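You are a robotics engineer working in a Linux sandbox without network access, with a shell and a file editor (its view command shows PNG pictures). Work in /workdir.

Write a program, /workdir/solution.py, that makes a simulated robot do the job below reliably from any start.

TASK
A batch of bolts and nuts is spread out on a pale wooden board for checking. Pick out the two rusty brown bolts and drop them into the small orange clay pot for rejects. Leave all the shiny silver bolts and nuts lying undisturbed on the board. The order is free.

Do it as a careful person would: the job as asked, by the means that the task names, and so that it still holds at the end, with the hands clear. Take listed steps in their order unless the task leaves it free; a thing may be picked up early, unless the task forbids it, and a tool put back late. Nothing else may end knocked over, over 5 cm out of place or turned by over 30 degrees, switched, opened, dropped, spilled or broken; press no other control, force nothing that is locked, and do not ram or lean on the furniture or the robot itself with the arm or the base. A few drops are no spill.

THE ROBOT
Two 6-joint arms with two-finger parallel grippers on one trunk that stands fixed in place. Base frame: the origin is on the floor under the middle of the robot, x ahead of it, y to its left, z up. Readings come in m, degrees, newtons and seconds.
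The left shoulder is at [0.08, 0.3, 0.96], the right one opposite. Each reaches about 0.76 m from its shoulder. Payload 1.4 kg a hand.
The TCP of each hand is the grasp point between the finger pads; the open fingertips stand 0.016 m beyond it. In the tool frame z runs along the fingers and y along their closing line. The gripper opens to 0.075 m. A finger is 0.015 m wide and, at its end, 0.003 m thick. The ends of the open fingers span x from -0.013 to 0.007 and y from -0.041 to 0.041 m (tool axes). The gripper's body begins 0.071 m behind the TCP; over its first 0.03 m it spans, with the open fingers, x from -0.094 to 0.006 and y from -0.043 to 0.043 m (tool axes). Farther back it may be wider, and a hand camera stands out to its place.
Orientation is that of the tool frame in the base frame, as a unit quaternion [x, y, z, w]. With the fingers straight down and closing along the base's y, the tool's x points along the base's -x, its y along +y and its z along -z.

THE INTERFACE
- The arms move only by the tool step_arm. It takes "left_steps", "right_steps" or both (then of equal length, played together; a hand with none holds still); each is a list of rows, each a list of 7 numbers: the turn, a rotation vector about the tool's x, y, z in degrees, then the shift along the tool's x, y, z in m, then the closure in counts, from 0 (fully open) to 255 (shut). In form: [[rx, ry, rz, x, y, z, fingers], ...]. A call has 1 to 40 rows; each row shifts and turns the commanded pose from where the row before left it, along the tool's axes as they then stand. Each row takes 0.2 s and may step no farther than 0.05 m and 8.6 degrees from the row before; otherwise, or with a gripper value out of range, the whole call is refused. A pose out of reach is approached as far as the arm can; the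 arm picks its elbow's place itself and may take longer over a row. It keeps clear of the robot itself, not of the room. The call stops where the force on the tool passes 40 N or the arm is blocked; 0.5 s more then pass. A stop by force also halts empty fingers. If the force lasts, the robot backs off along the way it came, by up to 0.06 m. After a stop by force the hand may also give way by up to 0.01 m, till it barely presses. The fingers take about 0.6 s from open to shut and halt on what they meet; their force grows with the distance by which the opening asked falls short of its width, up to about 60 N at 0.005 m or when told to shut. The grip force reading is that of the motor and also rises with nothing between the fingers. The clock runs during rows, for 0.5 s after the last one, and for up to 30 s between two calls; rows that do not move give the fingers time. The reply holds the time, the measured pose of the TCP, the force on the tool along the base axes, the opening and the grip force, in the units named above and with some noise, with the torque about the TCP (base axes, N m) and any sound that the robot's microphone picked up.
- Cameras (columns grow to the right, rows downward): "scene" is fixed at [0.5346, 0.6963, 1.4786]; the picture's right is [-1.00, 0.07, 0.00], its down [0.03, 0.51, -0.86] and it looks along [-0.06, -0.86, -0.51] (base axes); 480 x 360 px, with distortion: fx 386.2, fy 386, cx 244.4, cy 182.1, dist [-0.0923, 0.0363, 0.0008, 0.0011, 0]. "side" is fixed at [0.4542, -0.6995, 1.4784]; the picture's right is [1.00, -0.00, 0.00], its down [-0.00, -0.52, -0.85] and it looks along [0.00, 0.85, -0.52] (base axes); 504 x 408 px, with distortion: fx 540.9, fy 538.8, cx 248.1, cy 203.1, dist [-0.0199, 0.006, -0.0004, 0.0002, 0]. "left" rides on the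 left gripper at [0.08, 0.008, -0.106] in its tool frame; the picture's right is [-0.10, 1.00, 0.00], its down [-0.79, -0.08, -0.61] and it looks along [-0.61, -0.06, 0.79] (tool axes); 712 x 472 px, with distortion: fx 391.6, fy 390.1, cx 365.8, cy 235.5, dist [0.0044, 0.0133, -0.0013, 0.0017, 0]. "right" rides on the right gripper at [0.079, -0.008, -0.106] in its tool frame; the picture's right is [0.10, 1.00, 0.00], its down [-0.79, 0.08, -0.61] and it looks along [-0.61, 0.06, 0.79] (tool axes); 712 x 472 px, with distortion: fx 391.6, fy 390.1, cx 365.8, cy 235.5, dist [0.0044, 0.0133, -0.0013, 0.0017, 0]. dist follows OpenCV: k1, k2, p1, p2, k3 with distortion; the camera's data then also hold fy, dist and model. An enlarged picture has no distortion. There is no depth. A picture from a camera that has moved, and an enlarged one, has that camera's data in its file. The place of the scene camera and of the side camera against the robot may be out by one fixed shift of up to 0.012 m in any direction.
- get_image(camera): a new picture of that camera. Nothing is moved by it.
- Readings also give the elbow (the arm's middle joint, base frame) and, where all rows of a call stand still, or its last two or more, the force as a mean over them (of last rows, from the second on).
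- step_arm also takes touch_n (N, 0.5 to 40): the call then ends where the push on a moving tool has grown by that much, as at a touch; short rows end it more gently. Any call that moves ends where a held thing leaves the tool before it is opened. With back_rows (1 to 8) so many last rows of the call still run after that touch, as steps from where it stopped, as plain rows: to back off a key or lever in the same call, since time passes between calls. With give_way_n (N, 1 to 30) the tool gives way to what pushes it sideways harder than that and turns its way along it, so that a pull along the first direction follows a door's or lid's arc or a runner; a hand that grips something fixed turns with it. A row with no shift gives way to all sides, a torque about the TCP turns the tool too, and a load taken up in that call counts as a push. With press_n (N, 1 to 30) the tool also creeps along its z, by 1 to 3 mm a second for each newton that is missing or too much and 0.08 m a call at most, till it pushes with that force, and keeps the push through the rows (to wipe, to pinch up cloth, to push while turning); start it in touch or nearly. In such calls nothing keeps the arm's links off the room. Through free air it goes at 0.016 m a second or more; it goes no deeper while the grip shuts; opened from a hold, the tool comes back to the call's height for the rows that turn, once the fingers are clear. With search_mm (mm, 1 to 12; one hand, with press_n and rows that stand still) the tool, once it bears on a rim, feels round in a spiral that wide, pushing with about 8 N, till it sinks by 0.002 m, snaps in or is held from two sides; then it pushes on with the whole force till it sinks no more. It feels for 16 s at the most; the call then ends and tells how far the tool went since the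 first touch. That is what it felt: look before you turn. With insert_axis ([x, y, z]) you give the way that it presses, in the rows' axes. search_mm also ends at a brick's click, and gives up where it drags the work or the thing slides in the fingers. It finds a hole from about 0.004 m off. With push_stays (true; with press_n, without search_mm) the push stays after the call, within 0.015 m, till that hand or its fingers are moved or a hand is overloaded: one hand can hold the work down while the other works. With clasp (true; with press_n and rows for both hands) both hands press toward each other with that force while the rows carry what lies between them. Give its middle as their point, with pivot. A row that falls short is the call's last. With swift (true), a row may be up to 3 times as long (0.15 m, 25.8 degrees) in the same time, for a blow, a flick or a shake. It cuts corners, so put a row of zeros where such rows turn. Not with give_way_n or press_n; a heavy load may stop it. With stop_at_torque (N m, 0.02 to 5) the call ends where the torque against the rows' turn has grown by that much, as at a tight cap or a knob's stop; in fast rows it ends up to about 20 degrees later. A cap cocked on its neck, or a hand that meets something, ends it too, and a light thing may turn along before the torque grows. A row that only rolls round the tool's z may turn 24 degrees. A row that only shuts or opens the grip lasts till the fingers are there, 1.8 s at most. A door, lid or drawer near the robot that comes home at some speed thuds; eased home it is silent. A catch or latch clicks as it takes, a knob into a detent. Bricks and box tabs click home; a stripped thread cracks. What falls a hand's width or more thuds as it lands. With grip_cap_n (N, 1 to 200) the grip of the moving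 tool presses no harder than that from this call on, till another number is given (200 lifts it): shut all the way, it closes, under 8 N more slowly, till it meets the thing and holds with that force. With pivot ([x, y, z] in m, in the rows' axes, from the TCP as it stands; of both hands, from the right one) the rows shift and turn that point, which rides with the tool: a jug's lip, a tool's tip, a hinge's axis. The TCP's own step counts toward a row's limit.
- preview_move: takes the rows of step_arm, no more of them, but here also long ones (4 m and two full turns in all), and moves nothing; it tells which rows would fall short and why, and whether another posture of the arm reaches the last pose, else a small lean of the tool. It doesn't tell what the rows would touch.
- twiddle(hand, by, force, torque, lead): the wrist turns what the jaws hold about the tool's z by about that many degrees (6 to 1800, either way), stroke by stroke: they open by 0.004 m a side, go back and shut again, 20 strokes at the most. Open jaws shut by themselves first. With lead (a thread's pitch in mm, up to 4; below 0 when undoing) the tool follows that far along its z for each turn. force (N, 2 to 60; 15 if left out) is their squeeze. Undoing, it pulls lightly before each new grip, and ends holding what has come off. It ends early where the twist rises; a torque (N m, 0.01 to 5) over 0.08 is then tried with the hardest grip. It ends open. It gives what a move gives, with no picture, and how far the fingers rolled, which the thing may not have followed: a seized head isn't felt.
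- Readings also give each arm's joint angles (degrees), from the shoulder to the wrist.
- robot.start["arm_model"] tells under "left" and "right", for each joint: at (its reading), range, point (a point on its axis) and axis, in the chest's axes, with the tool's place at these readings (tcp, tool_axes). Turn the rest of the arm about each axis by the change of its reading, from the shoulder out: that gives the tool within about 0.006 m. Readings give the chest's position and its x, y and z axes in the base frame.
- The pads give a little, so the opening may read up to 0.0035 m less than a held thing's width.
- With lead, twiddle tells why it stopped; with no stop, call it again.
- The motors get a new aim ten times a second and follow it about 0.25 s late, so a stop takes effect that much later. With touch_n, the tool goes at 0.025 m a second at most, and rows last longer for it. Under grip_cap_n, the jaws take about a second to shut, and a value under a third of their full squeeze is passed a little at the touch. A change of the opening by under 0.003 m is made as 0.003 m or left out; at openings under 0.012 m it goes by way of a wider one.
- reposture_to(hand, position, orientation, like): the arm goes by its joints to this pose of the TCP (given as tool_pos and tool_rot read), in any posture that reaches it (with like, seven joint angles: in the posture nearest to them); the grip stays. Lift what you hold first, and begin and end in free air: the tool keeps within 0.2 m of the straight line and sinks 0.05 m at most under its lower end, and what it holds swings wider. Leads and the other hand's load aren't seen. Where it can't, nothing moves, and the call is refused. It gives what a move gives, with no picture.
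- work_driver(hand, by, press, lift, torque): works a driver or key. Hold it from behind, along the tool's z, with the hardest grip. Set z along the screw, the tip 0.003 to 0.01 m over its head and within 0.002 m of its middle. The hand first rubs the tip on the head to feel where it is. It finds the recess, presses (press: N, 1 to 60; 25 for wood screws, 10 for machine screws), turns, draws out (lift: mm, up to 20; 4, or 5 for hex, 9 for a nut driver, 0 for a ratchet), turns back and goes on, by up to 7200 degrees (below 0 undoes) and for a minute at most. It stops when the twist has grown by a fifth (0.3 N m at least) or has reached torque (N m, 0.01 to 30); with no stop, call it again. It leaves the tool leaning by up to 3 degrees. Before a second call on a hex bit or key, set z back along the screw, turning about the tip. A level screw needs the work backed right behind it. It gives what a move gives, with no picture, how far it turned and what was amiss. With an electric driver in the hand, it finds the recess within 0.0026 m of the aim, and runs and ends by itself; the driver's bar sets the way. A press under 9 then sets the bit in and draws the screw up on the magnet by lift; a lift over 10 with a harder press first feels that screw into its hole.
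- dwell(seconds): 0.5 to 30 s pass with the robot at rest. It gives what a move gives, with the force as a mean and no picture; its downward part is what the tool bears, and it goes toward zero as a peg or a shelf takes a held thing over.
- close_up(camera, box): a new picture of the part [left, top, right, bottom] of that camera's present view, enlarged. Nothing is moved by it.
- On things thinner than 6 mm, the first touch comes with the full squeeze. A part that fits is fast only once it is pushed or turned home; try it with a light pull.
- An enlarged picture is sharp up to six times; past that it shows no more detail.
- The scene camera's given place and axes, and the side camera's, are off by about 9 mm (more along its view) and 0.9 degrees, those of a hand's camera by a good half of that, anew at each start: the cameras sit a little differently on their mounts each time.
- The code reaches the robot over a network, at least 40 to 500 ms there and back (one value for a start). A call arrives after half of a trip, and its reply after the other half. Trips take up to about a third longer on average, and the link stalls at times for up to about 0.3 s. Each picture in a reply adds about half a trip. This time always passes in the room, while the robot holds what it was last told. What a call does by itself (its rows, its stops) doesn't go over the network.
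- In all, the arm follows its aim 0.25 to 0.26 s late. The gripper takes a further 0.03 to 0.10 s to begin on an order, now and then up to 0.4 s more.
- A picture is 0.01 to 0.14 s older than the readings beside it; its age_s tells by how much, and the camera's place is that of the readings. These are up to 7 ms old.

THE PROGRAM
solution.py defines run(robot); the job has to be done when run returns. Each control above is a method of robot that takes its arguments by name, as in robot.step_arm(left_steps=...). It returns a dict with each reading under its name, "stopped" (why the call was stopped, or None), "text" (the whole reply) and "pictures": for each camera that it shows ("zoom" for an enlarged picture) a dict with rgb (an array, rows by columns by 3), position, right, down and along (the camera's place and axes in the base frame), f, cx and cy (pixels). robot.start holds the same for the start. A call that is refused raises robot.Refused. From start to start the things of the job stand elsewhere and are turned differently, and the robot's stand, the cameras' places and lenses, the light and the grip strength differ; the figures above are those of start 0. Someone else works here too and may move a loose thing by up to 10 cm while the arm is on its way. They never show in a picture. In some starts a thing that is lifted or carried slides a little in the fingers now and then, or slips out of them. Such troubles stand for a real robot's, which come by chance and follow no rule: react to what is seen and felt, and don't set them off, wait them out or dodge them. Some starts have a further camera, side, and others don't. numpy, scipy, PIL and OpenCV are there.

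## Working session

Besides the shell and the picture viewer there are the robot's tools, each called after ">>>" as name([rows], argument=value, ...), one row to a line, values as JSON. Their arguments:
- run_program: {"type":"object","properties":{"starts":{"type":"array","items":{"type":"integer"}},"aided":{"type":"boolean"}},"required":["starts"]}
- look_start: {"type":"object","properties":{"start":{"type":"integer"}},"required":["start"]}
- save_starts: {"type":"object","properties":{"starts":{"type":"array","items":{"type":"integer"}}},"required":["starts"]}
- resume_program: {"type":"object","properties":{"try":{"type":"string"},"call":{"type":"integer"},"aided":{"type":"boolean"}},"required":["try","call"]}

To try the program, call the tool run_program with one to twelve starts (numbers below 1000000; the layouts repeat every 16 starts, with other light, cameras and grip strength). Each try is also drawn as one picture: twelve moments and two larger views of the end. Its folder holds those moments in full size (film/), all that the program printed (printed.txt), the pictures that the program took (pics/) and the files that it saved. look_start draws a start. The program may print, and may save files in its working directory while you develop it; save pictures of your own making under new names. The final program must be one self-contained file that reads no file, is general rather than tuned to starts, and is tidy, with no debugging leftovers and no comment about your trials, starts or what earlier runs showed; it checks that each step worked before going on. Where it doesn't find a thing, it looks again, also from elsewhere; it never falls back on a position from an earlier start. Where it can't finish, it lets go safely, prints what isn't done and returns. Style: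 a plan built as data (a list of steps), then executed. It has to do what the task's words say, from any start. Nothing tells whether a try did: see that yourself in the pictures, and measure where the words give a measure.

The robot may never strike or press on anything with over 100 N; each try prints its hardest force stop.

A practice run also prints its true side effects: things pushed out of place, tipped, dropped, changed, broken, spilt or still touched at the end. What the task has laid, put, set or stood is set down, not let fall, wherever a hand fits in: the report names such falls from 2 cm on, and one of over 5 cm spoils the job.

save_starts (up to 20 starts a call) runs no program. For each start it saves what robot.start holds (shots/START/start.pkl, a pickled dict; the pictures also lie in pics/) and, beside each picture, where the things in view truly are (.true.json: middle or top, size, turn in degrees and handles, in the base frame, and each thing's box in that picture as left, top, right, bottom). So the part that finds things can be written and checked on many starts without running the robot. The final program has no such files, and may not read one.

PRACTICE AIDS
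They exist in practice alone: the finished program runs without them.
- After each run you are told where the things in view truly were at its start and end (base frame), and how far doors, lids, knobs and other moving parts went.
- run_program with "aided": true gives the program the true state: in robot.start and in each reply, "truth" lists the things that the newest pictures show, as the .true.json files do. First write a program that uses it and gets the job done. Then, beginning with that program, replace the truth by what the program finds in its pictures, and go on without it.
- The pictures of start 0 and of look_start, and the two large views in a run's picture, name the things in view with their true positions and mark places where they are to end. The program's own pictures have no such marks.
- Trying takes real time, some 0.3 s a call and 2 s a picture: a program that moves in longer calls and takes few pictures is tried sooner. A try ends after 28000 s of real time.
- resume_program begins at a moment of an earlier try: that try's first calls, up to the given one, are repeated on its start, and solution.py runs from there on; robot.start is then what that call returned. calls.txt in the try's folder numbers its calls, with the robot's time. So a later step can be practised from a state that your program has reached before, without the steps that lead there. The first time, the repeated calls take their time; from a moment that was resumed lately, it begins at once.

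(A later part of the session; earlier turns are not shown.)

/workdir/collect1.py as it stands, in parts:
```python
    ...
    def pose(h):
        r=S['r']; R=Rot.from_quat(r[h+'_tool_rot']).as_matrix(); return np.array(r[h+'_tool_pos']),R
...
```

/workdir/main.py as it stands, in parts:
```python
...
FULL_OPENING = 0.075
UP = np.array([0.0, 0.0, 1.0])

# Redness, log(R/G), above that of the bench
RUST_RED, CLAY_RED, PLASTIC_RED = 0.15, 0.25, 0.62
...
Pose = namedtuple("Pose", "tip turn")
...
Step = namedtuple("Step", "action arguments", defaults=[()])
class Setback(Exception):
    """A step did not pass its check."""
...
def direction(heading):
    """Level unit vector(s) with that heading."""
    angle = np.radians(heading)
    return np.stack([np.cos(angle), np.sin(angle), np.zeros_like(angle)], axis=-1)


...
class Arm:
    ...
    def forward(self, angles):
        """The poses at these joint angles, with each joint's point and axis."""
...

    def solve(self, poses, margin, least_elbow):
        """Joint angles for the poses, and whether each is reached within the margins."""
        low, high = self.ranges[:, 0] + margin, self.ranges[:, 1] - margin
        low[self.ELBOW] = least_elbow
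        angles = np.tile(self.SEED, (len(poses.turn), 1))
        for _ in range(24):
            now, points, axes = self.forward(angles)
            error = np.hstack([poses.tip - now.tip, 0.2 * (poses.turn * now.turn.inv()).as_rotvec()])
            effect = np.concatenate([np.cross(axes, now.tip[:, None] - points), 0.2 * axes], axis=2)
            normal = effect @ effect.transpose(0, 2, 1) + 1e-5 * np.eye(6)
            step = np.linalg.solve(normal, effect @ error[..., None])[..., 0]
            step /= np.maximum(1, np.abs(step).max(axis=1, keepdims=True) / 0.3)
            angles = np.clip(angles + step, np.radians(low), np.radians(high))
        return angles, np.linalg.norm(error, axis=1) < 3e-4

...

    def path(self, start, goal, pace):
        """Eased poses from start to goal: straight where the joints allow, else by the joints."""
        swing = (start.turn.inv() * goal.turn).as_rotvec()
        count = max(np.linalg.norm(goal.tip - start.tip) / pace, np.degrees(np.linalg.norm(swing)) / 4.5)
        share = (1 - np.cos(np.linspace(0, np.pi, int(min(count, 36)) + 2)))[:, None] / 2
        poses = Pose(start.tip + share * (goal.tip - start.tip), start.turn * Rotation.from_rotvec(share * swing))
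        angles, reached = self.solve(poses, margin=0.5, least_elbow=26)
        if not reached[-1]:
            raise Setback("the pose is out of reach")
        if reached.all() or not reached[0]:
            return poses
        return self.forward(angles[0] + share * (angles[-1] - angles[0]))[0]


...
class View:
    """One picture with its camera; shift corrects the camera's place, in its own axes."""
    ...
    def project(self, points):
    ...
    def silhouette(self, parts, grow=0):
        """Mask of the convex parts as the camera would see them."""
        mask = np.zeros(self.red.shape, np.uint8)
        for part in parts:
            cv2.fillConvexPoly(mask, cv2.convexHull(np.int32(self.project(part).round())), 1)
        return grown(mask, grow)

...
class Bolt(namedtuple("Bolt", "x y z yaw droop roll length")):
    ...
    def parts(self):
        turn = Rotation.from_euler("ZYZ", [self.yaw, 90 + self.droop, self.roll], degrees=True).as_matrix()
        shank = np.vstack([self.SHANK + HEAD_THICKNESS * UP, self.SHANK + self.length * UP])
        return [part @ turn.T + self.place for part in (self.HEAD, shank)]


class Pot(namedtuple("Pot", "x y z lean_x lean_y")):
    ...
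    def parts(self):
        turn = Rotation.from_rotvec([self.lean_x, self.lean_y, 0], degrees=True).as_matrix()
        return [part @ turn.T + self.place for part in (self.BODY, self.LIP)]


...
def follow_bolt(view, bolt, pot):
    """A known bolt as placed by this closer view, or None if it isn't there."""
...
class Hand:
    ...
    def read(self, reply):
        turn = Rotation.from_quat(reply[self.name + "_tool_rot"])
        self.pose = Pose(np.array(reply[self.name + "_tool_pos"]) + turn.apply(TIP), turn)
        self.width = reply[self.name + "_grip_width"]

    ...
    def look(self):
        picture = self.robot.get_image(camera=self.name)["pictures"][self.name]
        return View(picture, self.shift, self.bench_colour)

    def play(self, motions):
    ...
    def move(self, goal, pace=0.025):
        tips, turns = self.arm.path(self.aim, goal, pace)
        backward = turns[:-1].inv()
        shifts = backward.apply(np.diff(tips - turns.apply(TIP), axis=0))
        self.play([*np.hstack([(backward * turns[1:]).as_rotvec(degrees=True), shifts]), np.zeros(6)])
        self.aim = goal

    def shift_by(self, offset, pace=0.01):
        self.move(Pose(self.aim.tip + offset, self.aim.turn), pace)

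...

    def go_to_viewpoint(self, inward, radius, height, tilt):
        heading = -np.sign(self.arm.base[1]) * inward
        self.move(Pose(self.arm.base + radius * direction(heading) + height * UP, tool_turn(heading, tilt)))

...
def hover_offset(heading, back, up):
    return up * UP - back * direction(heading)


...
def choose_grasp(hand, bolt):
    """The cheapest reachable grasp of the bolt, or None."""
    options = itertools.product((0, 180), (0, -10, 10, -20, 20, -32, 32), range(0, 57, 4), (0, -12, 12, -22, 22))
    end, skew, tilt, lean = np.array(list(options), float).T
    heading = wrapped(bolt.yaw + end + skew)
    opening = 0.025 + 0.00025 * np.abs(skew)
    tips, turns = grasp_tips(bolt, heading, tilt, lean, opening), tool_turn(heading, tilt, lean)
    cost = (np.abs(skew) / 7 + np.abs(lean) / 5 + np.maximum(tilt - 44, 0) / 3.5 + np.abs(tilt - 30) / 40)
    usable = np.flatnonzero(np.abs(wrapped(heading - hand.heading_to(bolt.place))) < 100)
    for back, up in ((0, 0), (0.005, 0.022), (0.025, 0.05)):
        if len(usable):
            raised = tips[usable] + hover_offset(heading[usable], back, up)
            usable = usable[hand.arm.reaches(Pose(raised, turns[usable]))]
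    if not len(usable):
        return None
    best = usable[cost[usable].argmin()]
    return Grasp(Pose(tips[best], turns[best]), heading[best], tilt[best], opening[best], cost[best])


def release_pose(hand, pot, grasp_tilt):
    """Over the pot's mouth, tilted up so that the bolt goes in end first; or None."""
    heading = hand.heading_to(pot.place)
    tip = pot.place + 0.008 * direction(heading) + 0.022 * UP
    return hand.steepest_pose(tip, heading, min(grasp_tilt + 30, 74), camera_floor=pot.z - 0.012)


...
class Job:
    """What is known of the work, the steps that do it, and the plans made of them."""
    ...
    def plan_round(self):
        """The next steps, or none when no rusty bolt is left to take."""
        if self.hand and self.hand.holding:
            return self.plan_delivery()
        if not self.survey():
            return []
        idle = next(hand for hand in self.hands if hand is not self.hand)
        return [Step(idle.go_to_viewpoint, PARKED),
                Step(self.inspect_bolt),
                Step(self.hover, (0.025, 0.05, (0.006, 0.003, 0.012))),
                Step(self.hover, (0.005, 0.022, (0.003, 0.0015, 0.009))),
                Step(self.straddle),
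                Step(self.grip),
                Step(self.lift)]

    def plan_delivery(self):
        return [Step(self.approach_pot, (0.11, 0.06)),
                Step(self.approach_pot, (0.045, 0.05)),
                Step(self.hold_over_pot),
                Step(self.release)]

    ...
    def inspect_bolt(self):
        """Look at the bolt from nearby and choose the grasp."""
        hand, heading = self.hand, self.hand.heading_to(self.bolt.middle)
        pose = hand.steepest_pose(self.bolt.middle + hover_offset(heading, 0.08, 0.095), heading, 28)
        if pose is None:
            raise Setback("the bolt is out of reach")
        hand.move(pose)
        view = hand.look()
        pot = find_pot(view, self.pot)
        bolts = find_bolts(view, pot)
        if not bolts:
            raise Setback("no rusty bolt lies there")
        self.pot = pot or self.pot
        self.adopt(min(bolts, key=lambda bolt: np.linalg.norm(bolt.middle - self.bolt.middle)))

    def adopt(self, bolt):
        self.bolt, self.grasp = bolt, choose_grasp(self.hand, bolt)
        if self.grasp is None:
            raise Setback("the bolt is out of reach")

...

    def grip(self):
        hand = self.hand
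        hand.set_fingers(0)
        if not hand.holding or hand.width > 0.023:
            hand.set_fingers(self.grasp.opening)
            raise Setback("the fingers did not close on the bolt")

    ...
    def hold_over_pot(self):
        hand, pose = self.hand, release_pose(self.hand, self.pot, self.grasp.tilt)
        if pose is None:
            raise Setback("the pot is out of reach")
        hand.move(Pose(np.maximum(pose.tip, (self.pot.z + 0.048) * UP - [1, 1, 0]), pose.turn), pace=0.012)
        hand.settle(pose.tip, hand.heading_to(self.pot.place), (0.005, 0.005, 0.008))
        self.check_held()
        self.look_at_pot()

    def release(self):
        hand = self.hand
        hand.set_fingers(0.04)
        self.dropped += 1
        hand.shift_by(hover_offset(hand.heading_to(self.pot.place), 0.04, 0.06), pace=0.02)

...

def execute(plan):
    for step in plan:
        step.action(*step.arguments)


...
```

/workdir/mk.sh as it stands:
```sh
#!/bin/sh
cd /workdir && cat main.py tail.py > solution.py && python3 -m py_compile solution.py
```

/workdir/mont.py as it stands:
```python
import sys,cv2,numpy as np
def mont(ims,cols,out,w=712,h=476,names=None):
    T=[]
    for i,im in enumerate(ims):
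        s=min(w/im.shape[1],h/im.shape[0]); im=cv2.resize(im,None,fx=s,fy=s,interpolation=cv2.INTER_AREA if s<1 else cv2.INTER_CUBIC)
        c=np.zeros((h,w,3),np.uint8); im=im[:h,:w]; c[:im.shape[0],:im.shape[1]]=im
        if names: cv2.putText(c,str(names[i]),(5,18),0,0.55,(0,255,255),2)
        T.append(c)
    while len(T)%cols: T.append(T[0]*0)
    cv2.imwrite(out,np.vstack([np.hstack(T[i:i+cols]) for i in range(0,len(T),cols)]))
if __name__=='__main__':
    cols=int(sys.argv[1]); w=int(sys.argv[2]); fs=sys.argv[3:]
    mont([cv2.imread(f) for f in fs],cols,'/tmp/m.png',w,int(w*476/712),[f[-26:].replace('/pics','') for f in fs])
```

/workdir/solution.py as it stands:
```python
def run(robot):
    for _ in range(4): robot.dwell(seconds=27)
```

```bash
cd /workdir && cut -c1-200 runs/005_start1/log.txt | grep -v "choose_grasp" | sed -n 17,110p; cat > vw.py <<'E'
import sys,pickle,cv2,numpy as np
from mont import mont
import main as M
def load(run): return pickle.load(open(f'/workdir/runs/{run}/views.pkl','rb'))
def view(e): return M.View(e['pic'],e['shift'],e['colour'])
if __name__=='__main__':
    ims=[];names=[]
    for spec in sys.argv[1:]:
        run,idx=spec.split(':'); V=load(run)
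        for i in map(int,idx.split(',')):
            e=V[i]; v=view(e); im=e['pic']['rgb'][...,::-1].copy()
            for n,t in e.get('found',[]):
                m=v.silhouette(getattr(M,n)(*t).parts()); cv2.drawContours(im,cv2.findContours(np.uint8(m),0,1)[0],-1,(0,255,0),1)
            ims.append(im[:280]); names.append(f"{run} #{i} {e['h']}")
    mont(ims,2,'/tmp/m.png',712,280,names)
E
```

```text
    move r t12.5 goal [412.0, -374.8, 1020.0] tilt 20 err [-3.9, 0.7, 2.0] w 0.075 F [-1.0, 0.8, 1.4] q [79.2, 69.8]  
    look #4 right
      camera_shift  [0.1, -0.0, -15.1]
    move l t14.1 goal [431.6, 221.0, 1080.0] tilt 28 err [-0.1, 0.5, 1.5] w 0.075 F [2.5, -1.3, 3.9] q [64.6, 74.7]  
    look #5 left
      find_pot  Pot[566.7, -276.2, 938.2] lean 2.5 0.2
      find_bolts  Bolt[576.0, 7.3, 898.8] yaw-0.8 dr5.2 roll1 L56; Bolt[596.1, -67.3, 900.6] yaw-0.8 dr6.0 roll2 L64
    move r t16.9 goal [431.6, -221.0, 1080.0] tilt 28 err [-1.2, -0.8, 3.0] w 0.075 F [-3.1, -1.9, -3.4] q [64.4, 74.9]  
    look #6 right
      find_pot  Pot[568.7, -273.4, 966.1] lean 0.0 -2.6
      find_bolts  Bolt[609.2, -79.1, 917.4] yaw-0.3 dr3.1 roll-1 L64; Bolt[591.6, 7.7, 910.4] yaw0.6 dr4.1 roll-1 L58
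STEP go_to_viewpoint [-30, 0.38, 1.08, 28]
    move l t22.2 goal [389.0, 490.0, 1080.0] tilt 28 err [2.2, 0.4, 2.0] w 0.075 F [-2.7, -2.4, -3.9] q [63.5, 75.1]  
STEP inspect_bolt []
    move r t24.6 goal [566.5, -107.6, 1002.5] tilt 36 err [-1.6, -2.6, 4.2] w 0.075 F [-4.4, -2.4, -1.4] q [45.6, 58.4]  
    look #7 right
      find_pot  Pot[556.5, -266.0, 964.5] lean 1.0 -2.5
      find_bolts  Bolt[604.9, -73.4, 913.7] yaw-0.1 dr3.7 roll2 L66; Bolt[581.8, 8.8, 912.4] yaw1.6 dr4.6 roll0 L59
STEP hover [0.025, 0.05, (0.006, 0.003, 0.012)]
    move r t27.6 goal [608.4, -73.4, 953.8] tilt 44 err [-1.3, -0.9, 4.8] w 0.0252 F [-13.3, -7.6, -4.6] q [48.8, 43.9]  
    look #8 right
      follow_bolt  Bolt[599.2, -73.4, 914.6] yaw-0.6 dr3.7 roll1 L66
STEP hover [0.005, 0.022, (0.003, 0.0015, 0.009)]
    move r t29.6 goal [622.7, -73.6, 926.7] tilt 44 err [-2.1, 0.1, 4.2] w 0.0252 F [-4.8, -1.7, -0.9] q [47.9, 41.1]  
    look #9 right
      follow_bolt  Bolt[599.7, -76.2, 913.5] yaw-0.8 dr3.2 roll1 L67
    move r t30.9 goal [622.6, -76.5, 926.7] tilt 44 err [-0.2, 0.8, 5.0] w 0.0252 F [-0.1, 1.1, 1.1] q [47.9, 40.8]  
STEP straddle []
    move r t32.7 goal [628.5, -77.4, 898.0] tilt 44 err [0.1, 1.5, 11.9] w 0.0252 F [-0.7, 0.0, 1.9] q [52.5, 35.0]  
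    move r t33.9 goal [628.5, -77.4, 891.2] tilt 44 err [1.6, 2.5, 14.5] w 0.0252 F [0.7, 1.7, 3.4] q [53.2, 33.7]  
    move r t35.1 goal [628.5, -77.4, 888.6] tilt 44 err [3.1, 3.5, 17.2] w 0.0252 F [2.3, 2.0, 3.6] q [53.7, 32.8]  
    move r t36.1 goal [628.5, -77.4, 885.8] tilt 44 err [4.6, 3.6, 19.8] w 0.0252 F [1.8, 1.5, 3.8] q [53.8, 32.3]  
    move r t37.2 goal [628.5, -77.4, 883.2] tilt 44 err [5.5, 4.2, 22.6] w 0.0252 F [7.1, 4.7, 5.7] q [54.0, 31.8]  
    move r t38.2 goal [628.5, -77.4, 880.5] tilt 44 err [6.6, 4.6, 24.8] w 0.0252 F [-3.1, -0.6, 3.7] q [54.2, 31.3]  
STEP grip []
    fingers 0 w 0.0099 G 56.7 tip [638.2, -72.8, 905.5]  
STEP lift []
    move r t42.7 goal [608.3, -76.4, 953.6] tilt 44 err [-1.5, -1.9, -18.2] w 0.0099 F [1.0, -0.9, -3.5] q [50.3, 43.0]  
STEP approach_pot [0.11, 0.06]
    move r t44.9 goal [530.1, -159.2, 1024.5] tilt 34 err [0.4, 2.1, -11.3] w 0.0099 F [1.7, -0.1, -1.3] q [46.1, 70.6]  
    look #10 right
      find_pot  Pot[564.5, -273.8, 964.0] lean 0.4 -2.9
STEP approach_pot [0.045, 0.05]
    move r t46.9 goal [551.9, -230.6, 1014.0] tilt 32 err [-0.7, -0.7, -7.5] w 0.0099 F [0.3, 0.8, -0.1] q [52.1, 63.5]  
    look #11 right
      find_pot  Pot[564.5, -273.5, 963.6] lean 0.0 -2.6
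STEP hold_over_pot []
    move r t49.9 goal [572.5, -273.1, 1011.6] tilt 74 err [-2.2, 1.2, -10.7] w 0.0099 F [5.7, 0.7, -0.6] q [119.3, -17.5]  
    move r t51.1 goal [572.5, -273.1, 999.7] tilt 74 err [-1.5, 0.1, -0.0] w 0.0099 F [-1.0, 0.6, 2.1] q [120.8, -20.4]  
    move r t52.3 goal [572.5, -273.1, 989.1] tilt 74 err [-2.4, 1.1, -1.4] w 0.0099 F [0.0, -0.1, 1.4] q [122.5, -22.9]  
    look #12 right
      find_pot  Pot[561.3, -273.7, 967.4] lean -0.2 -0.2
STEP release []
    fingers 0.04 w 0.0398 G 0.1 tip [571.8, -271.8, 990.7]  
    move r t55.8 goal [532.5, -275.2, 1049.1] tilt 74 err [1.8, -1.2, -5.8] w 0.0398 F [-0.1, 0.4, -2.7] q [122.4, -11.3]  
    move l t58.8 goal [431.6, 221.0, 1080.0] tilt 28 err [-1.6, 2.5, 1.2] w 0.075 F [-1.0, 0.8, -0.8] q [64.8, 74.9]  
    look #13 left
      find_pot  Pot[564.4, -277.9, 937.6] lean 2.6 0.3
      find_bolts  Bolt[576.5, 4.1, 896.6] yaw-0.2 dr4.9 roll1 L56
    move r t62.4 goal [431.6, -221.0, 1080.0] tilt 28 err [0.2, -0.8, 0.8] w 0.0748 F [-0.1, -1.1, -0.7] q [64.8, 74.4]  
    look #14 right
      find_pot  Pot[568.7, -273.7, 966.0] lean 0.0 -2.5
      find_bolts  Bolt[592.8, 8.1, 910.0] yaw1.1 dr4.5 roll-0 L59
STEP go_to_viewpoint [-30, 0.38, 1.08, 28]
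    move l t67.1 goal [389.0, 490.0, 1080.0] tilt 28 err [0.2, -0.2, 1.3] w 0.075 F [-3.3, -2.4, -3.4] q [64.7, 74.6]  
STEP inspect_bolt []
    move r t69.9 goal [534.7, -35.0, 981.7] tilt 34 err [-0.0, -1.1, 5.3] w 0.0748 F [-6.1, -3.1, -3.3] q [45.7, 57.8]  
    look #15 right
      find_pot  None
      find_bolts  Bolt[579.7, 9.7, 913.0] yaw0.6 dr3.8 roll4 L58
STEP hover [0.025, 0.05, (0.006, 0.003, 0.012)]
    move r t73.5 goal [583.2, 10.7, 956.2] tilt 45 err [-1.5, -2.8, 4.3] w 0.0248 F [-9.0, -6.4, -3.0] q [50.7, 39.9]  
    look #16 right
      follow_bolt  Bolt[575.5, 8.7, 914.2] yaw-0.6 dr3.2 roll2 L56
STEP hover [0.005, 0.022, (0.003, 0.0015, 0.009)]
    move r t75.4 goal [601.2, 8.5, 926.3] tilt 48 err [1.8, 0.3, 6.8] w 0.0248 F [2.6, 1.2, 0.8] q [41.0, 41.1]  
    look #17 right
      follow_bolt  Bolt[572.9, 8.6, 914.6] yaw-0.4 dr2.8 roll2 L56
    move r t76.6 goal [596.6, 8.5, 926.3] tilt 48 err [-0.0, -0.3, -9.1] w 0.0248 F [7.5, 6.2, 1.6] q [44.0, 40.1]  
    move r t77.6 goal [596.6, 8.5, 935.8] tilt 48 err [0.2, -0.1, -7.4] w 0.0248 F [-3.3, -2.4, -2.1] q [42.0, 41.9]  
STEP straddle []
    move r t79.5 goal [603.2, 8.5, 911.6] tilt 48 err [0.2, 1.6, 9.2] w 0.0248 F [-2.3, -1.5, 0.9] q [44.2, 38.0]  
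    move r t80.9 goal [603.2, 6.7, 895.0] tilt 48 err [5.7, 5.6, 12.5] w 0.0248 F [5.6, 5.2, 3.2] q [49.1, 31.8]  
    move r t81.9 goal [603.2, 6.7, 891.7] tilt 48 err [6.9, 5.7, 15.7] w 0.0248 F [5.2, 5.5, 3.7] q [49.9, 30.9]  
    move r t83.0 goal [603.2, 6.7, 888.5] tilt 48 err [7.4, 6.0, 18.6] w 0.0248 F [3.6, 2.7, 3.3] q [50.3, 30.3]  
    move r t84.0 goal [603.2, 6.7, 885.6] tilt 48 err [7.7, 6.1, 21.5] w 0.0248 F [4.4, 4.3, 3.4] q [50.4, 30.1]  
    move r t85.0 goal [603.2, 6.7, 882.7] tilt 48 err [8.9, 6.6, 24.3] w 0.0248 F [4.4, 4.7, 5.3] q [51.0, 29.1]  
STEP grip []
    fingers 0 w 0.0099 G 56.2 tip [612.2, 11.3, 906.6]  
STEP lift []
    move r t89.4 goal [583.4, 8.6, 954.7] tilt 48 err [-0.3, -3.0, -16.5] w 0.0099 F [-0.4, -0.8, -3.2] q [42.5, 45.1]  
STEP approach_pot [0.11, 0.06]
    move r t92.3 goal [544.0, -166.5, 1026.0] tilt 36 err [-1.5, 2.7, -11.0] w 0.0099 F [-0.7, 0.3, -2.8] q [44.7, 69.5]  
    look #18 right
```

```bash
cd /workdir && python3 - <<'E'
from vw import *
V=load('005_start1'); ims=[];names=[]
idx=[i for i,e in enumerate(V) if e['h']=='left' and abs(e['tip'][2]-1.08)<.01]; print(idx)
for i in idx:
    e=V[i]; v=view(e)
    xs=np.arange(0.70,0.50,-.0004); ys=np.arange(0.1,-0.16,-.0004); X,Y=np.meshgrid(xs,ys,indexing='ij')
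    uv=np.float32(v.project(np.stack([X,Y,X*0+.89],-1))); ims.append(cv2.remap(e['pic']['rgb'][...,::-1].copy(),uv[...,0],uv[...,1],cv2.INTER_CUBIC)); names.append(i)
mont(ims,3,'/tmp/m.png',520,400,names)
E
```

```text
[5, 13, 21]
```

View /tmp/m.png

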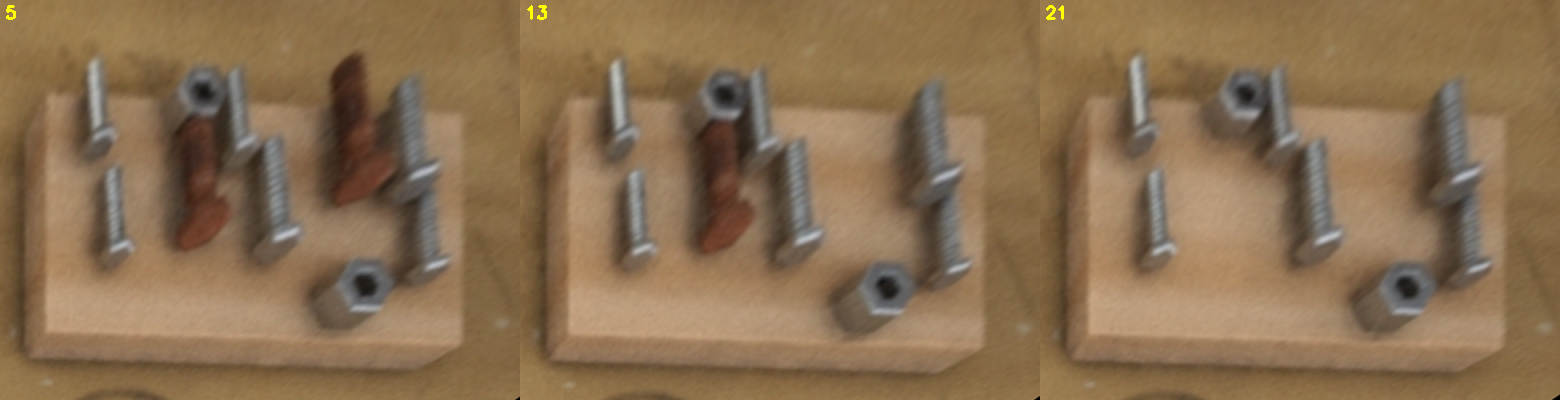

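```bash
cd /workdir && python3 - <<'E'
s=open('main.py').read()
a=s.index('    def solve(self, poses'); b=s.index('    def path(self')
s=s[:a]+'''    def joint_step(self, angles, poses, turn_weight, reluctance):
        """One damped least-squares step toward the poses, and the error that it starts from."""
        now, points, axes = self.forward(angles)
        error = np.hstack([poses.tip - now.tip, turn_weight * (poses.turn * now.turn.inv()).as_rotvec()])
        effect = np.concatenate([np.cross(axes, now.tip[:, None] - points), turn_weight * axes], axis=2)
        normal = effect @ effect.transpose(0, 2, 1) + np.eye(6) * np.square(reluctance)
        return np.linalg.solve(normal, effect @ error[..., None])[..., 0], np.linalg.norm(error, axis=1)

    def solve(self, poses, margin=0.5, least_elbow=26):
        """Joint angles for the poses, and whether each is reached within the margins."""
        low, high = self.ranges[:, 0] + margin, self.ranges[:, 1] - margin
        low[self.ELBOW] = least_elbow
        angles = np.tile(self.SEED, (len(np.atleast_2d(poses.tip)), 1))
        for _ in range(24):
            step, error = self.joint_step(angles, poses, 0.2, 0.003)
            step /= np.maximum(1, np.abs(step).max(axis=1, keepdims=True) / 0.3)
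            angles = np.clip(angles + step, np.radians(low), np.radians(high))
        return angles, error < 3e-4

    def reaches(self, poses):
        """Whether each pose is reached with room left for corrections."""
        return self.solve(poses, margin=7, least_elbow=38)[1]

    def nudged(self, pose, offset):
        """The pose with its tip shifted a little, sparing the shoulder, whose friction spoils small steps."""
        angles, goal = self.solve(pose)[0], Pose(pose.tip + offset, pose.turn)
        for _ in range(2):
            angles += self.joint_step(angles, goal, 0.01, [0.003, 0.1, 0.003, 0.003, 0.1, 0.1])[0]
        tips, turns = self.forward(angles)[0]
        return Pose(tips[0], turns[0])

'''+s[b:]
s=s.replace("self.solve(poses, margin=0.5, least_elbow=26)\n        if not","self.solve(poses)\n        if not")
a=s.index('    def shift_by(self'); b=s.index('    def go_to_viewpoint')
s=s[:a]+'''    def shift_by(self, offset):
        self.move(Pose(self.aim.tip + offset, self.aim.turn), pace=0.015)

    def nudge(self, offset):
        self.move(self.arm.nudged(self.aim, offset), pace=0.008)

    def set_fingers(self, opening):
        self.opening = opening
        self.play(np.zeros((4, 6)))

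    def settle(self, tip, heading, tolerance):
        """Correct the command till the tip is within the (ahead, sideways, up) tolerance."""
        frame = np.array([direction(heading), direction(heading + 90), UP])
        for _ in range(6):
            if (np.abs(frame @ (tip - self.pose.tip)) <= tolerance).all():
                return
            self.nudge(0.9 * (tip - self.pose.tip))
        if (np.abs(frame @ (tip - self.pose.tip)) > 2 * np.array(tolerance)).any():
            raise Setback("the hand does not settle")

    def lower_to(self, tip):
        """Come down in gentle steps, not pressing on what is met; gives the height that is left."""
        unanswered = 0.0
        for _ in range(10):
            gap, height = tip - self.pose.tip, self.pose.tip[2]
            if gap[2] > -0.001 or unanswered > 0.009:
                break
            drop = max(-0.75 * gap[2], 0.002)
            self.nudge(gap * [0.6, 0.6, 0] * (gap[2] < -0.004) - drop * UP)
            unanswered = unanswered + drop if height - self.pose.tip[2] < 0.2 * drop else 0.0
        return self.pose.tip[2] - tip[2]

'''+s[b:]
s=s.replace("for back, up in ((0, 0), (0.005, 0.022), (0.025, 0.05)):","for back, up in ((0, 0), HOVER):")
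s=s.replace("UP = np.array([0.0, 0.0, 1.0])\n","UP = np.array([0.0, 0.0, 1.0])\nHOVER = (0.007, 0.045)      # how far behind and above a grasp the fingers are lined up\n")
s=s.replace('''                Step(self.hover, (0.025, 0.05, (0.006, 0.003, 0.012))),
                Step(self.hover, (0.005, 0.022, (0.003, 0.0015, 0.009))),
''','''                Step(self.hover),
                Step(self.line_up, (0.024, (0.004, 0.002, 0.004))),
''')
a=s.index('    def adopt(self'); b=s.index('    def grip(self')
s=s[:a].replace('''        self.adopt(min(bolts, key=lambda bolt: np.linalg.norm(bolt.middle - self.bolt.middle)))
''','''        self.bolt = min(bolts, key=lambda bolt: np.linalg.norm(bolt.middle - self.bolt.middle))
        self.grasp = choose_grasp(hand, self.bolt)
        if self.grasp is None:
            raise Setback("the bolt is out of reach")
''')+'''    def track_bolt(self):
        """Look again and shift the grasp with the bolt."""
        bolt = follow_bolt(self.hand.look(), self.bolt, self.pot)
        if bolt is None or abs(bolt.yaw - self.bolt.yaw) > 10:
            raise Setback("the bolt is not where it was")
        tip, turn = self.grasp.pose
        self.grasp = self.grasp._replace(pose=Pose(tip + bolt.middle - self.bolt.middle, turn))
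        self.bolt = bolt

    def hover(self):
        """Stand the fingers above the grasp, just wide enough for the shank."""
        hand, grasp = self.hand, self.grasp
        hand.opening = grasp.opening
        hand.move(Pose(grasp.pose.tip + hover_offset(grasp.heading, *HOVER), grasp.pose.turn), pace=0.012)
        self.track_bolt()

    def line_up(self, up, tolerance):
        self.hand.settle(self.grasp.pose.tip + up * UP, self.grasp.heading, tolerance)
        self.track_bolt()

    def straddle(self):
        """Lower the open fingers on either side of the shank, to just above its support."""
        hand, tip = self.hand, self.grasp.pose.tip
        hand.settle(tip + 0.02 * UP, self.grasp.heading, (0.003, 0.0015, 0.008))
        if hand.lower_to(tip + 0.0032 * UP) > 0.003:
            raise Setback("the fingers do not get down beside the bolt")

'''+s[b:]
s=s.replace("(0.11, 0.06)),","(0.11, 0.065)),").replace("(0.045, 0.05)),","(0.045, 0.06)),").replace("(self.pot.z + 0.048)","(self.pot.z + 0.055)")
s=s.replace("pot.place + 0.008 * direction","pot.place + 0.014 * direction").replace("0.04, 0.06), pace=0.02)","0.04, 0.06))")
s=s.replace("(0.005, 0.005, 0.008))","(0.005, 0.004, 0.006))")
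open('main.py','w').write(s)
t=open('tail.py').read()
t=t.replace('''def execute(plan):''','''_grip = Job.grip
def grip(self):
    follow_bolt(self.hand.look(), self.bolt, self.pot); _grip(self)
Job.grip = grip
def execute(plan):''')
open('tail.py','w').write(t)
E
./mk.sh
cat > rep.sh <<'E'
#!/bin/sh
# short digest of runs: rep.sh 007
cd /workdir/runs; for d in $(ls -d $1_start* | sort -t t -k3 -n); do echo "== $d"; grep -E "SETBACK|Traceback|Error" $d/log.txt | cut -c1-200; done
E
chmod +x rep.sh
```

```text
(no output)
```

>>> run_program(starts=[1,5,14,12])

```text
start 1: the program ran to its end; ended at 101 s after 72 calls; force stops 0; side effects: none; picture: runs/007_start1/film.png
truly, at the start (base frame, m): scrap bolt middle [0.6, 0.0, 0.906], turned 0.0 degrees; clay pot middle [0.56, -0.275, 0.921], turned 94.0 degrees; scrap bolt middle [0.63, -0.08, 0.906], turned 0.0 degrees; hex bolt middle [0.594, -0.04, 0.905], turned 0.0 degrees; hex bolt middle [0.583, 0.04, 0.904], turned 0.0 degrees; hex bolt middle [0.627, -0.11, 0.905], turned -1.0 degrees; hex bolt middle [0.635, -0.023, 0.903], turned 0.0 degrees; hex bolt middle [0.636, 0.049, 0.903], turned 0.0 degrees; hex bolt middle [0.58, -0.121, 0.904], turned -3.0 degrees; hex nut middle [0.64, 0.0, 0.904], turned 0.0 degrees; hex nut middle [0.547, -0.08, 0.905], turned 0.0 degrees; sign board middle [0.59, -0.04, 0.889], turned 90.0 degrees; wood block middle [0.775, 0.2, 0.925], turned -85.0 degrees; yellow sponge middle [0.8, 0.425, 0.9]; deck screw middle [0.6, -0.67, 0.981], slid to 0.0 (shut 0.0, open 0.027); battery pack middle [0.83, -0.35, 0.911], turned 8.0 degrees
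truly, at the end (base frame, m): scrap bolt middle [0.566, -0.262, 0.913], turned -158.0 degrees; clay pot middle [0.559, -0.275, 0.921], turned 92.0 degrees; scrap bolt middle [0.56, -0.29, 0.918], turned -89.0 degrees; hex bolt middle [0.594, -0.04, 0.905], turned 0.0 degrees; hex bolt middle [0.583, 0.04, 0.904], turned 0.0 degrees; hex bolt middle [0.627, -0.11, 0.905], turned -1.0 degrees; hex bolt middle [0.636, -0.023, 0.903], turned 0.0 degrees; hex bolt middle [0.637, 0.048, 0.903], turned 0.0 degrees; hex bolt middle [0.58, -0.121, 0.904], turned -3.0 degrees; hex nut middle [0.64, 0.0, 0.904], turned 0.0 degrees; hex nut middle [0.547, -0.08, 0.905], turned 0.0 degrees; sign board middle [0.59, -0.04, 0.889], turned 90.0 degrees; cordless drill chuck middle [0.768, -0.146, 1.107], turned to 0.0 degrees (shut 0.0, open 360.0); wood block middle [0.775, 0.2, 0.925], turned -85.0 degrees; cordless drill trigger middle [0.843, -0.174, 1.056], slid to -0.0 (shut 0.0, open 0.008); wipes tub cap middle [0.83, 0.1, 1.103], turned -80.0 degrees
truly, parts that move: deck screw slides from 0 (shut) to 27 (open) mm: 0 at the start, 0 to 0 on the way, 0 at the end; cordless drill chuck turns from 0 (shut) to 360 (open) degrees: 0 at the start, 0 to 0 on the way, 0 at the end; cordless drill trigger slides from 0 (shut) to 8 (open) mm: -0 at the start, -0 to -0 on the way, -0 at the end
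2 dropped

start 5: the program ran to its end; ended at 116 s after 106 calls; force stops 0; side effects: my scrap bolt is still touched; picture: runs/007_start5/film.png
truly, at the start (base frame, m): scrap bolt middle [0.65, 0.117, 0.906], turned 0.0 degrees; clay pot middle [0.608, -0.235, 0.921], turned 147.0 degrees; scrap bolt middle [0.68, 0.037, 0.906], turned 0.0 degrees; hex bolt middle [0.644, 0.077, 0.905], turned 0.0 degrees; hex bolt middle [0.633, 0.157, 0.904], turned 0.0 degrees; hex bolt middle [0.677, 0.007, 0.905], turned -1.0 degrees; hex bolt middle [0.685, 0.094, 0.903], turned 0.0 degrees; hex bolt middle [0.686, 0.166, 0.903], turned 0.0 degrees; hex bolt middle [0.63, -0.004, 0.904], turned -3.0 degrees; hex nut middle [0.69, 0.117, 0.904], turned 0.0 degrees; hex nut middle [0.597, 0.037, 0.905], turned 0.0 degrees; sign board middle [0.64, 0.077, 0.889], turned 90.0 degrees; wood block middle [0.825, 0.2, 0.925], turned -85.0 degrees
truly, at the end (base frame, m): scrap bolt middle [0.596, -0.183, 1.034], turned -48.0 degrees; clay pot middle [0.608, -0.235, 0.921], turned 147.0 degrees; scrap bolt middle [0.68, 0.037, 0.906], turned 0.0 degrees; hex bolt middle [0.644, 0.077, 0.905], turned 0.0 degrees; hex bolt middle [0.633, 0.157, 0.904], turned 0.0 degrees; hex bolt middle [0.677, 0.007, 0.905], turned -1.0 degrees; hex bolt middle [0.685, 0.094, 0.903], turned 0.0 degrees; hex bolt middle [0.686, 0.166, 0.903], turned 0.0 degrees; hex bolt middle [0.63, -0.004, 0.904], turned -3.0 degrees; hex nut middle [0.69, 0.117, 0.904], turned 0.0 degrees; hex nut middle [0.597, 0.037, 0.905], turned 0.0 degrees; cordless drill chuck middle [0.818, -0.146, 1.107], turned to 0.0 degrees (shut 0.0, open 360.0); sign board middle [0.64,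 0.077, 0.889], turned 90.0 degrees; cordless drill trigger middle [0.893, -0.174, 1.056], slid to -0.0 (shut 0.0, open 0.008); paper towel roll middle [0.86, -0.035, 1.015], turned 0.0 degrees; cordless drill middle [0.908, -0.179, 1.04], turned -110.0 degrees
truly, parts that move: deck screw slides from 0 (shut) to 27 (open) mm: 0 at the start, 0 to 0 on the way, 0 at the end; cordless drill chuck turns from 0 (shut) to 360 (open) degrees: 0 at the start, 0 to 0 on the way, 0 at the end; cordless drill trigger slides from 0 (shut) to 8 (open) mm: -0 at the start, -0 to -0 on the way, -0 at the end
Trying again: the pot is not in view
Trying again: the pot is not in view
Trying again: the pot is not in view
Trying again: the pot is not in view
Trying again: the pot is not in view
Trying again: the pot is not in view
Trying again: the pot is not in view
Trying again: the pot is not in view
Trying again: the pot is not in view
Trying again: the pot is not in view
Trying again: the pot is not in view
Trying again: the pot is not in view
Trying again: the pot is not in view
Trying again: the pot is not in view
Trying again: the pot is not in view
Trying again: the pot is not in view
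Trying again: the pot is not in view
Trying again: the pot is not in view
Trying again: the pot is not in view
0 dropped

start 14: the program crashed; ended at 18 s after 11 calls; force stops 0; side effects: none; picture: runs/007_start14/film.png
truly, at the start (base frame, m): scrap bolt middle [0.6, 0.088, 0.906], turned 0.0 degrees; clay pot middle [0.549, -0.301, 0.921], turned -50.0 degrees; scrap bolt middle [0.63, 0.008, 0.906], turned 0.0 degrees; hex bolt middle [0.594, 0.048, 0.905], turned 0.0 degrees; hex bolt middle [0.583, 0.128, 0.904], turned 0.0 degrees; hex bolt middle [0.627, -0.022, 0.905], turned -1.0 degrees; hex bolt middle [0.635, 0.065, 0.903], turned 0.0 degrees; hex bolt middle [0.636, 0.137, 0.903], turned 0.0 degrees; hex bolt middle [0.58, -0.033, 0.904], turned -3.0 degrees; hex nut middle [0.64, 0.088, 0.904], turned 0.0 degrees; hex nut middle [0.547, 0.008, 0.905], turned 0.0 degrees; sign board middle [0.59, 0.048, 0.889], turned 90.0 degrees; wood block middle [0.775, 0.3, 0.925], turned -85.0 degrees; screw board middle [0.6, -0.65, 0.918], turned -90.0 degrees; battery pack middle [0.83, -0.25, 0.911], turned 8.0 degrees
truly, at the end (base frame, m): scrap bolt middle [0.6, 0.088, 0.906], turned 0.0 degrees; clay pot middle [0.549, -0.301, 0.921], turned -50.0 degrees; scrap bolt middle [0.63, 0.008, 0.906], turned 0.0 degrees; hex bolt middle [0.594, 0.048, 0.905], turned 0.0 degrees; hex bolt middle [0.583, 0.128, 0.904], turned 0.0 degrees; hex bolt middle [0.627, -0.022, 0.905], turned -1.0 degrees; hex bolt middle [0.635, 0.065, 0.903], turned 0.0 degrees; hex bolt middle [0.636, 0.137, 0.903], turned 0.0 degrees; hex bolt middle [0.58, -0.033, 0.904], turned -3.0 degrees; hex nut middle [0.64, 0.088, 0.904], turned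 0.0 degrees; hex nut middle [0.547, 0.008, 0.905], turned 0.0 degrees; sign board middle [0.59, 0.048, 0.889], turned 90.0 degrees; screw board middle [0.6, -0.65, 0.918], turned -90.0 degrees; wood block middle [0.775, 0.3, 0.925], turned -85.0 degrees; battery pack middle [0.83, -0.25, 0.911], turned 8.0 degrees; yellow sponge middle [0.8, 0.525, 0.9]
truly, parts that move: deck screw slides from 0 (shut) to 27 (open) mm: 0 at the start, 0 to 0 on the way, 0 at the end
Traceback (most recent call last):
  File "solution.py", line 796, in run
    try: _run(robot)
         ~~~~^^^^^^^
  File "solution.py", line 728, in run
    execute(job.plan_setup())
    ~~~~~~~^^^^^^^^^^^^^^^^^^
  File "solution.py", line 793, in execute
    try: _exec([step])
         ~~~~~^^^^^^^^
  File "solution.py", line 723, in execute
    step.action(*step.arguments)
    ~~~~~~~~~~~^^^^^^^^^^^^^^^^^
  File "solution.py", line 581, in calibrate
    raise Setback(f"the {hand.name} camera does not show the fingertips")
<run_path>.Setback: the left camera does not show the fingertips

start 12: the program ran to its end; ended at 113 s after 70 calls; force stops 0; side effects: none; picture: runs/007_start12/film.png
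truly, at the start (base frame, m): scrap bolt middle [0.65, -0.027, 0.906], turned 0.0 degrees; clay pot middle [0.593, -0.349, 0.921], turned -75.0 degrees; scrap bolt middle [0.68, -0.107, 0.906], turned 0.0 degrees; hex bolt middle [0.644, -0.067, 0.905], turned 0.0 degrees; hex bolt middle [0.633, 0.013, 0.904], turned 0.0 degrees; hex bolt middle [0.677, -0.137, 0.905], turned -1.0 degrees; hex bolt middle [0.685, -0.05, 0.903], turned 0.0 degrees; hex bolt middle [0.686, 0.022, 0.903], turned 0.0 degrees; hex bolt middle [0.63, -0.148, 0.904], turned -3.0 degrees; hex nut middle [0.69, -0.027, 0.904], turned 0.0 degrees; hex nut middle [0.597, -0.107, 0.905], turned 0.0 degrees; sign board middle [0.64, -0.067, 0.889], turned 90.0 degrees; deck screw middle [0.65, -0.62, 0.981], slid to 0.0 (shut 0.0, open 0.027); wood block middle [0.825, 0.25, 0.925], turned -85.0 degrees
truly, at the end (base frame, m): scrap bolt middle [0.606, -0.346, 0.913], turned -99.0 degrees; clay pot middle [0.594, -0.349, 0.921], turned -76.0 degrees; scrap bolt middle [0.587, -0.362, 0.918], turned 76.0 degrees; hex bolt middle [0.644, -0.067, 0.905], turned 0.0 degrees; hex bolt middle [0.633, 0.013, 0.904], turned 0.0 degrees; hex bolt middle [0.677, -0.137, 0.905], turned -1.0 degrees; hex bolt middle [0.686, -0.05, 0.903], turned 0.0 degrees; hex bolt middle [0.687, 0.022, 0.903], turned 0.0 degrees; hex bolt middle [0.63, -0.148, 0.904], turned -3.0 degrees; hex nut middle [0.69, -0.027, 0.904], turned 0.0 degrees; hex nut middle [0.597, -0.107, 0.905], turned 0.0 degrees; sign board middle [0.64, -0.067, 0.889], turned 90.0 degrees; cordless drill chuck middle [0.818, -0.096, 1.107], turned to 0.0 degrees (shut 0.0, open 360.0); wood block middle [0.825, 0.25, 0.925], turned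 -85.0 degrees
truly, parts that move: deck screw slides from 0 (shut) to 27 (open) mm: 0 at the start, 0 to 0 on the way, 0 at the end; cordless drill chuck turns from 0 (shut) to 360 (open) degrees: 0 at the start, 0 to 0 on the way, 0 at the end; cordless drill trigger slides from 0 (shut) to 8 (open) mm: -0 at the start, -0 to -0 on the way, -0 at the end
2 dropped
```

```bash
cd /workdir && grep -v choose runs/007_start5/log.txt | cut -c1-170 | sed -n 24,62p; grep -E "camera_shift|move" runs/007_start14/log.txt | cut -c1-120; python3 vw.py 007_start14:0,1,2,3 007_start5:8,9,10,11
```

```text
      find_bolts  Bolt[680.4, 55.4, 940.1] yaw9.4 dr7.8 roll5 L54; Bolt[661.7, 146.3, 939.8] yaw1.5 dr3.1 roll-4 L61
STEP go_to_viewpoint [-30, 0.38, 1.08, 28]
    move r t19.3 goal [389.1, -490.1, 1080.0] tilt 28 err [-2.2, 2.3, 1.1] w 0.075 F [-4.1, 2.2, -3.3] q [65.8, 74.2]  
STEP inspect_bolt []
    move l t21.8 goal [572.5, 139.7, 973.0] tilt 30 err [-0.7, 3.2, 9.0] w 0.075 F [-0.3, 0.2, -0.2] q [37.4, 65.7]  
    look #6 left
      find_pot  None
      find_bolts  Bolt[625.9, 116.4, 896.8] yaw-0.8 dr6.2 roll0 L55; Bolt[645.2, 38.3, 898.7] yaw-0.2 dr6.5 roll-2 L62
STEP hover []
    move l t25.4 goal [647.4, 116.1, 931.9] tilt 44 err [-1.3, 1.8, 6.7] w 0.0249 F [-4.0, 2.4, -0.2] q [44.1, 41.7]  
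    look #7 left
      follow_bolt  Bolt[626.9, 119.1, 901.5] yaw-0.8 dr6.6 roll1 L54
STEP line_up [0.024, (0.004, 0.002, 0.004)]
    move l t27.3 goal [655.1, 116.9, 911.2] tilt 45 err [-0.1, -0.8, 8.1] w 0.0249 F [0.7, -0.2, 1.5] q [48.3, 35.6]  
    move l t28.3 goal [654.9, 119.3, 907.8] tilt 45 err [-0.8, -1.8, 5.5] w 0.0249 F [1.0, -0.6, 1.3] q [49.8, 34.5]  
    look #8 left
      follow_bolt  Bolt[627.9, 120.2, 902.0] yaw-0.4 dr6.7 roll1 L54
STEP straddle []
    move l t29.6 goal [656.3, 121.5, 906.8] tilt 45 err [-0.5, -3.3, 6.0] w 0.0249 F [0.9, -0.9, 2.0] q [50.1, 33.9]  
    move l t30.7 goal [656.2, 123.1, 906.1] tilt 45 err [-1.0, -3.3, 3.0] w 0.0249 F [3.2, -1.0, 1.1] q [50.8, 33.5]  
    move l t31.9 goal [656.5, 123.2, 895.7] tilt 45 err [0.0, -3.7, 7.4] w 0.0249 F [1.9, -2.1, 1.5] q [52.6, 31.3]  
    move l t33.0 goal [656.0, 123.5, 889.9] tilt 45 err [-0.4, -3.7, 7.5] w 0.0249 F [1.6, -0.9, 1.4] q [54.1, 30.1]  
    move l t34.1 goal [656.0, 123.5, 887.9] tilt 45 err [-0.5, -3.6, 7.6] w 0.0249 F [6.7, -2.2, 1.9] q [54.5, 29.7]  
STEP grip []
    look #9 left
      follow_bolt  Bolt[628.0, 120.9, 901.9] yaw-1.1 dr7.9 roll2 L54
    fingers 0 w 0.0097 G 54.2 tip [655.5, 119.9, 894.4]  
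STEP lift []
    move l t38.5 goal [635.7, 120.3, 942.1] tilt 45 err [-2.2, 2.6, -18.9] w 0.0097 F [0.3, 1.2, -2.4] q [53.4, 37.4]  
STEP approach_pot [0.11, 0.065]
    move l t42.4 goal [611.4, -129.1, 1001.9] tilt 70 err [-0.2, 3.4, -1.0] w 0.0097 F [-6.9, 4.6, -2.8] q [40.6, 16.6]  
    look #10 left
      find_pot  Pot[613.2, -238.8, 952.5] lean -1.0 0.7
STEP approach_pot [0.045, 0.06]
    move l t44.4 goal [612.4, -193.8, 1038.8] tilt 82 err [-1.4, 2.1, -6.9] w 0.0097 F [-11.6, 8.5, -3.2] q [38.9, 2.3]  
    look #11 left
      find_pot  None
SETBACK the pot is not in view
STEP approach_pot [0.11, 0.065]
    move l t1.8 goal [400.2, 300.0, 960.0] tilt 10 err [1.1, 0.7, -6.7] w 0.0751 F [-0.9, 1.0, -1.6] q [86.2, 67.6]  
    move l t3.5 goal [420.2, 300.0, 1020.0] tilt 20 err [0.2, 0.3, -5.7] w 0.0751 F [0.4, -0.8, -3.1] q [78.5, 69.8]  
      camera_shift  None
    move l t6.0 goal [412.3, 225.2, 1040.0] tilt 22 err [0.4, 0.2, -3.3] w 0.0751 F [-1.9, 1.1, -2.4] q [75.1, 72.0]  
      camera_shift  None
    move l t9.3 goal [412.3, 374.8, 1020.0] tilt 20 err [-0.9, -1.2, -1.4] w 0.0751 F [-3.7, -1.9, -3.6] q [78.4, 70.0] 
      camera_shift  None
    move l t12.8 goal [394.0, 165.1, 1020.0] tilt 20 err [-0.6, -1.5, 2.3] w 0.0751 F [-2.7, 2.3, -2.9] q [78.0, 70.0]  
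      camera_shift  None
    move l t17.1 goal [386.5, 452.1, 1020.0] tilt 20 err [0.2, -1.8, 1.3] w 0.0751 F [-2.6, -2.3, -3.5] q [78.1, 70.1]  
      camera_shift  None
```

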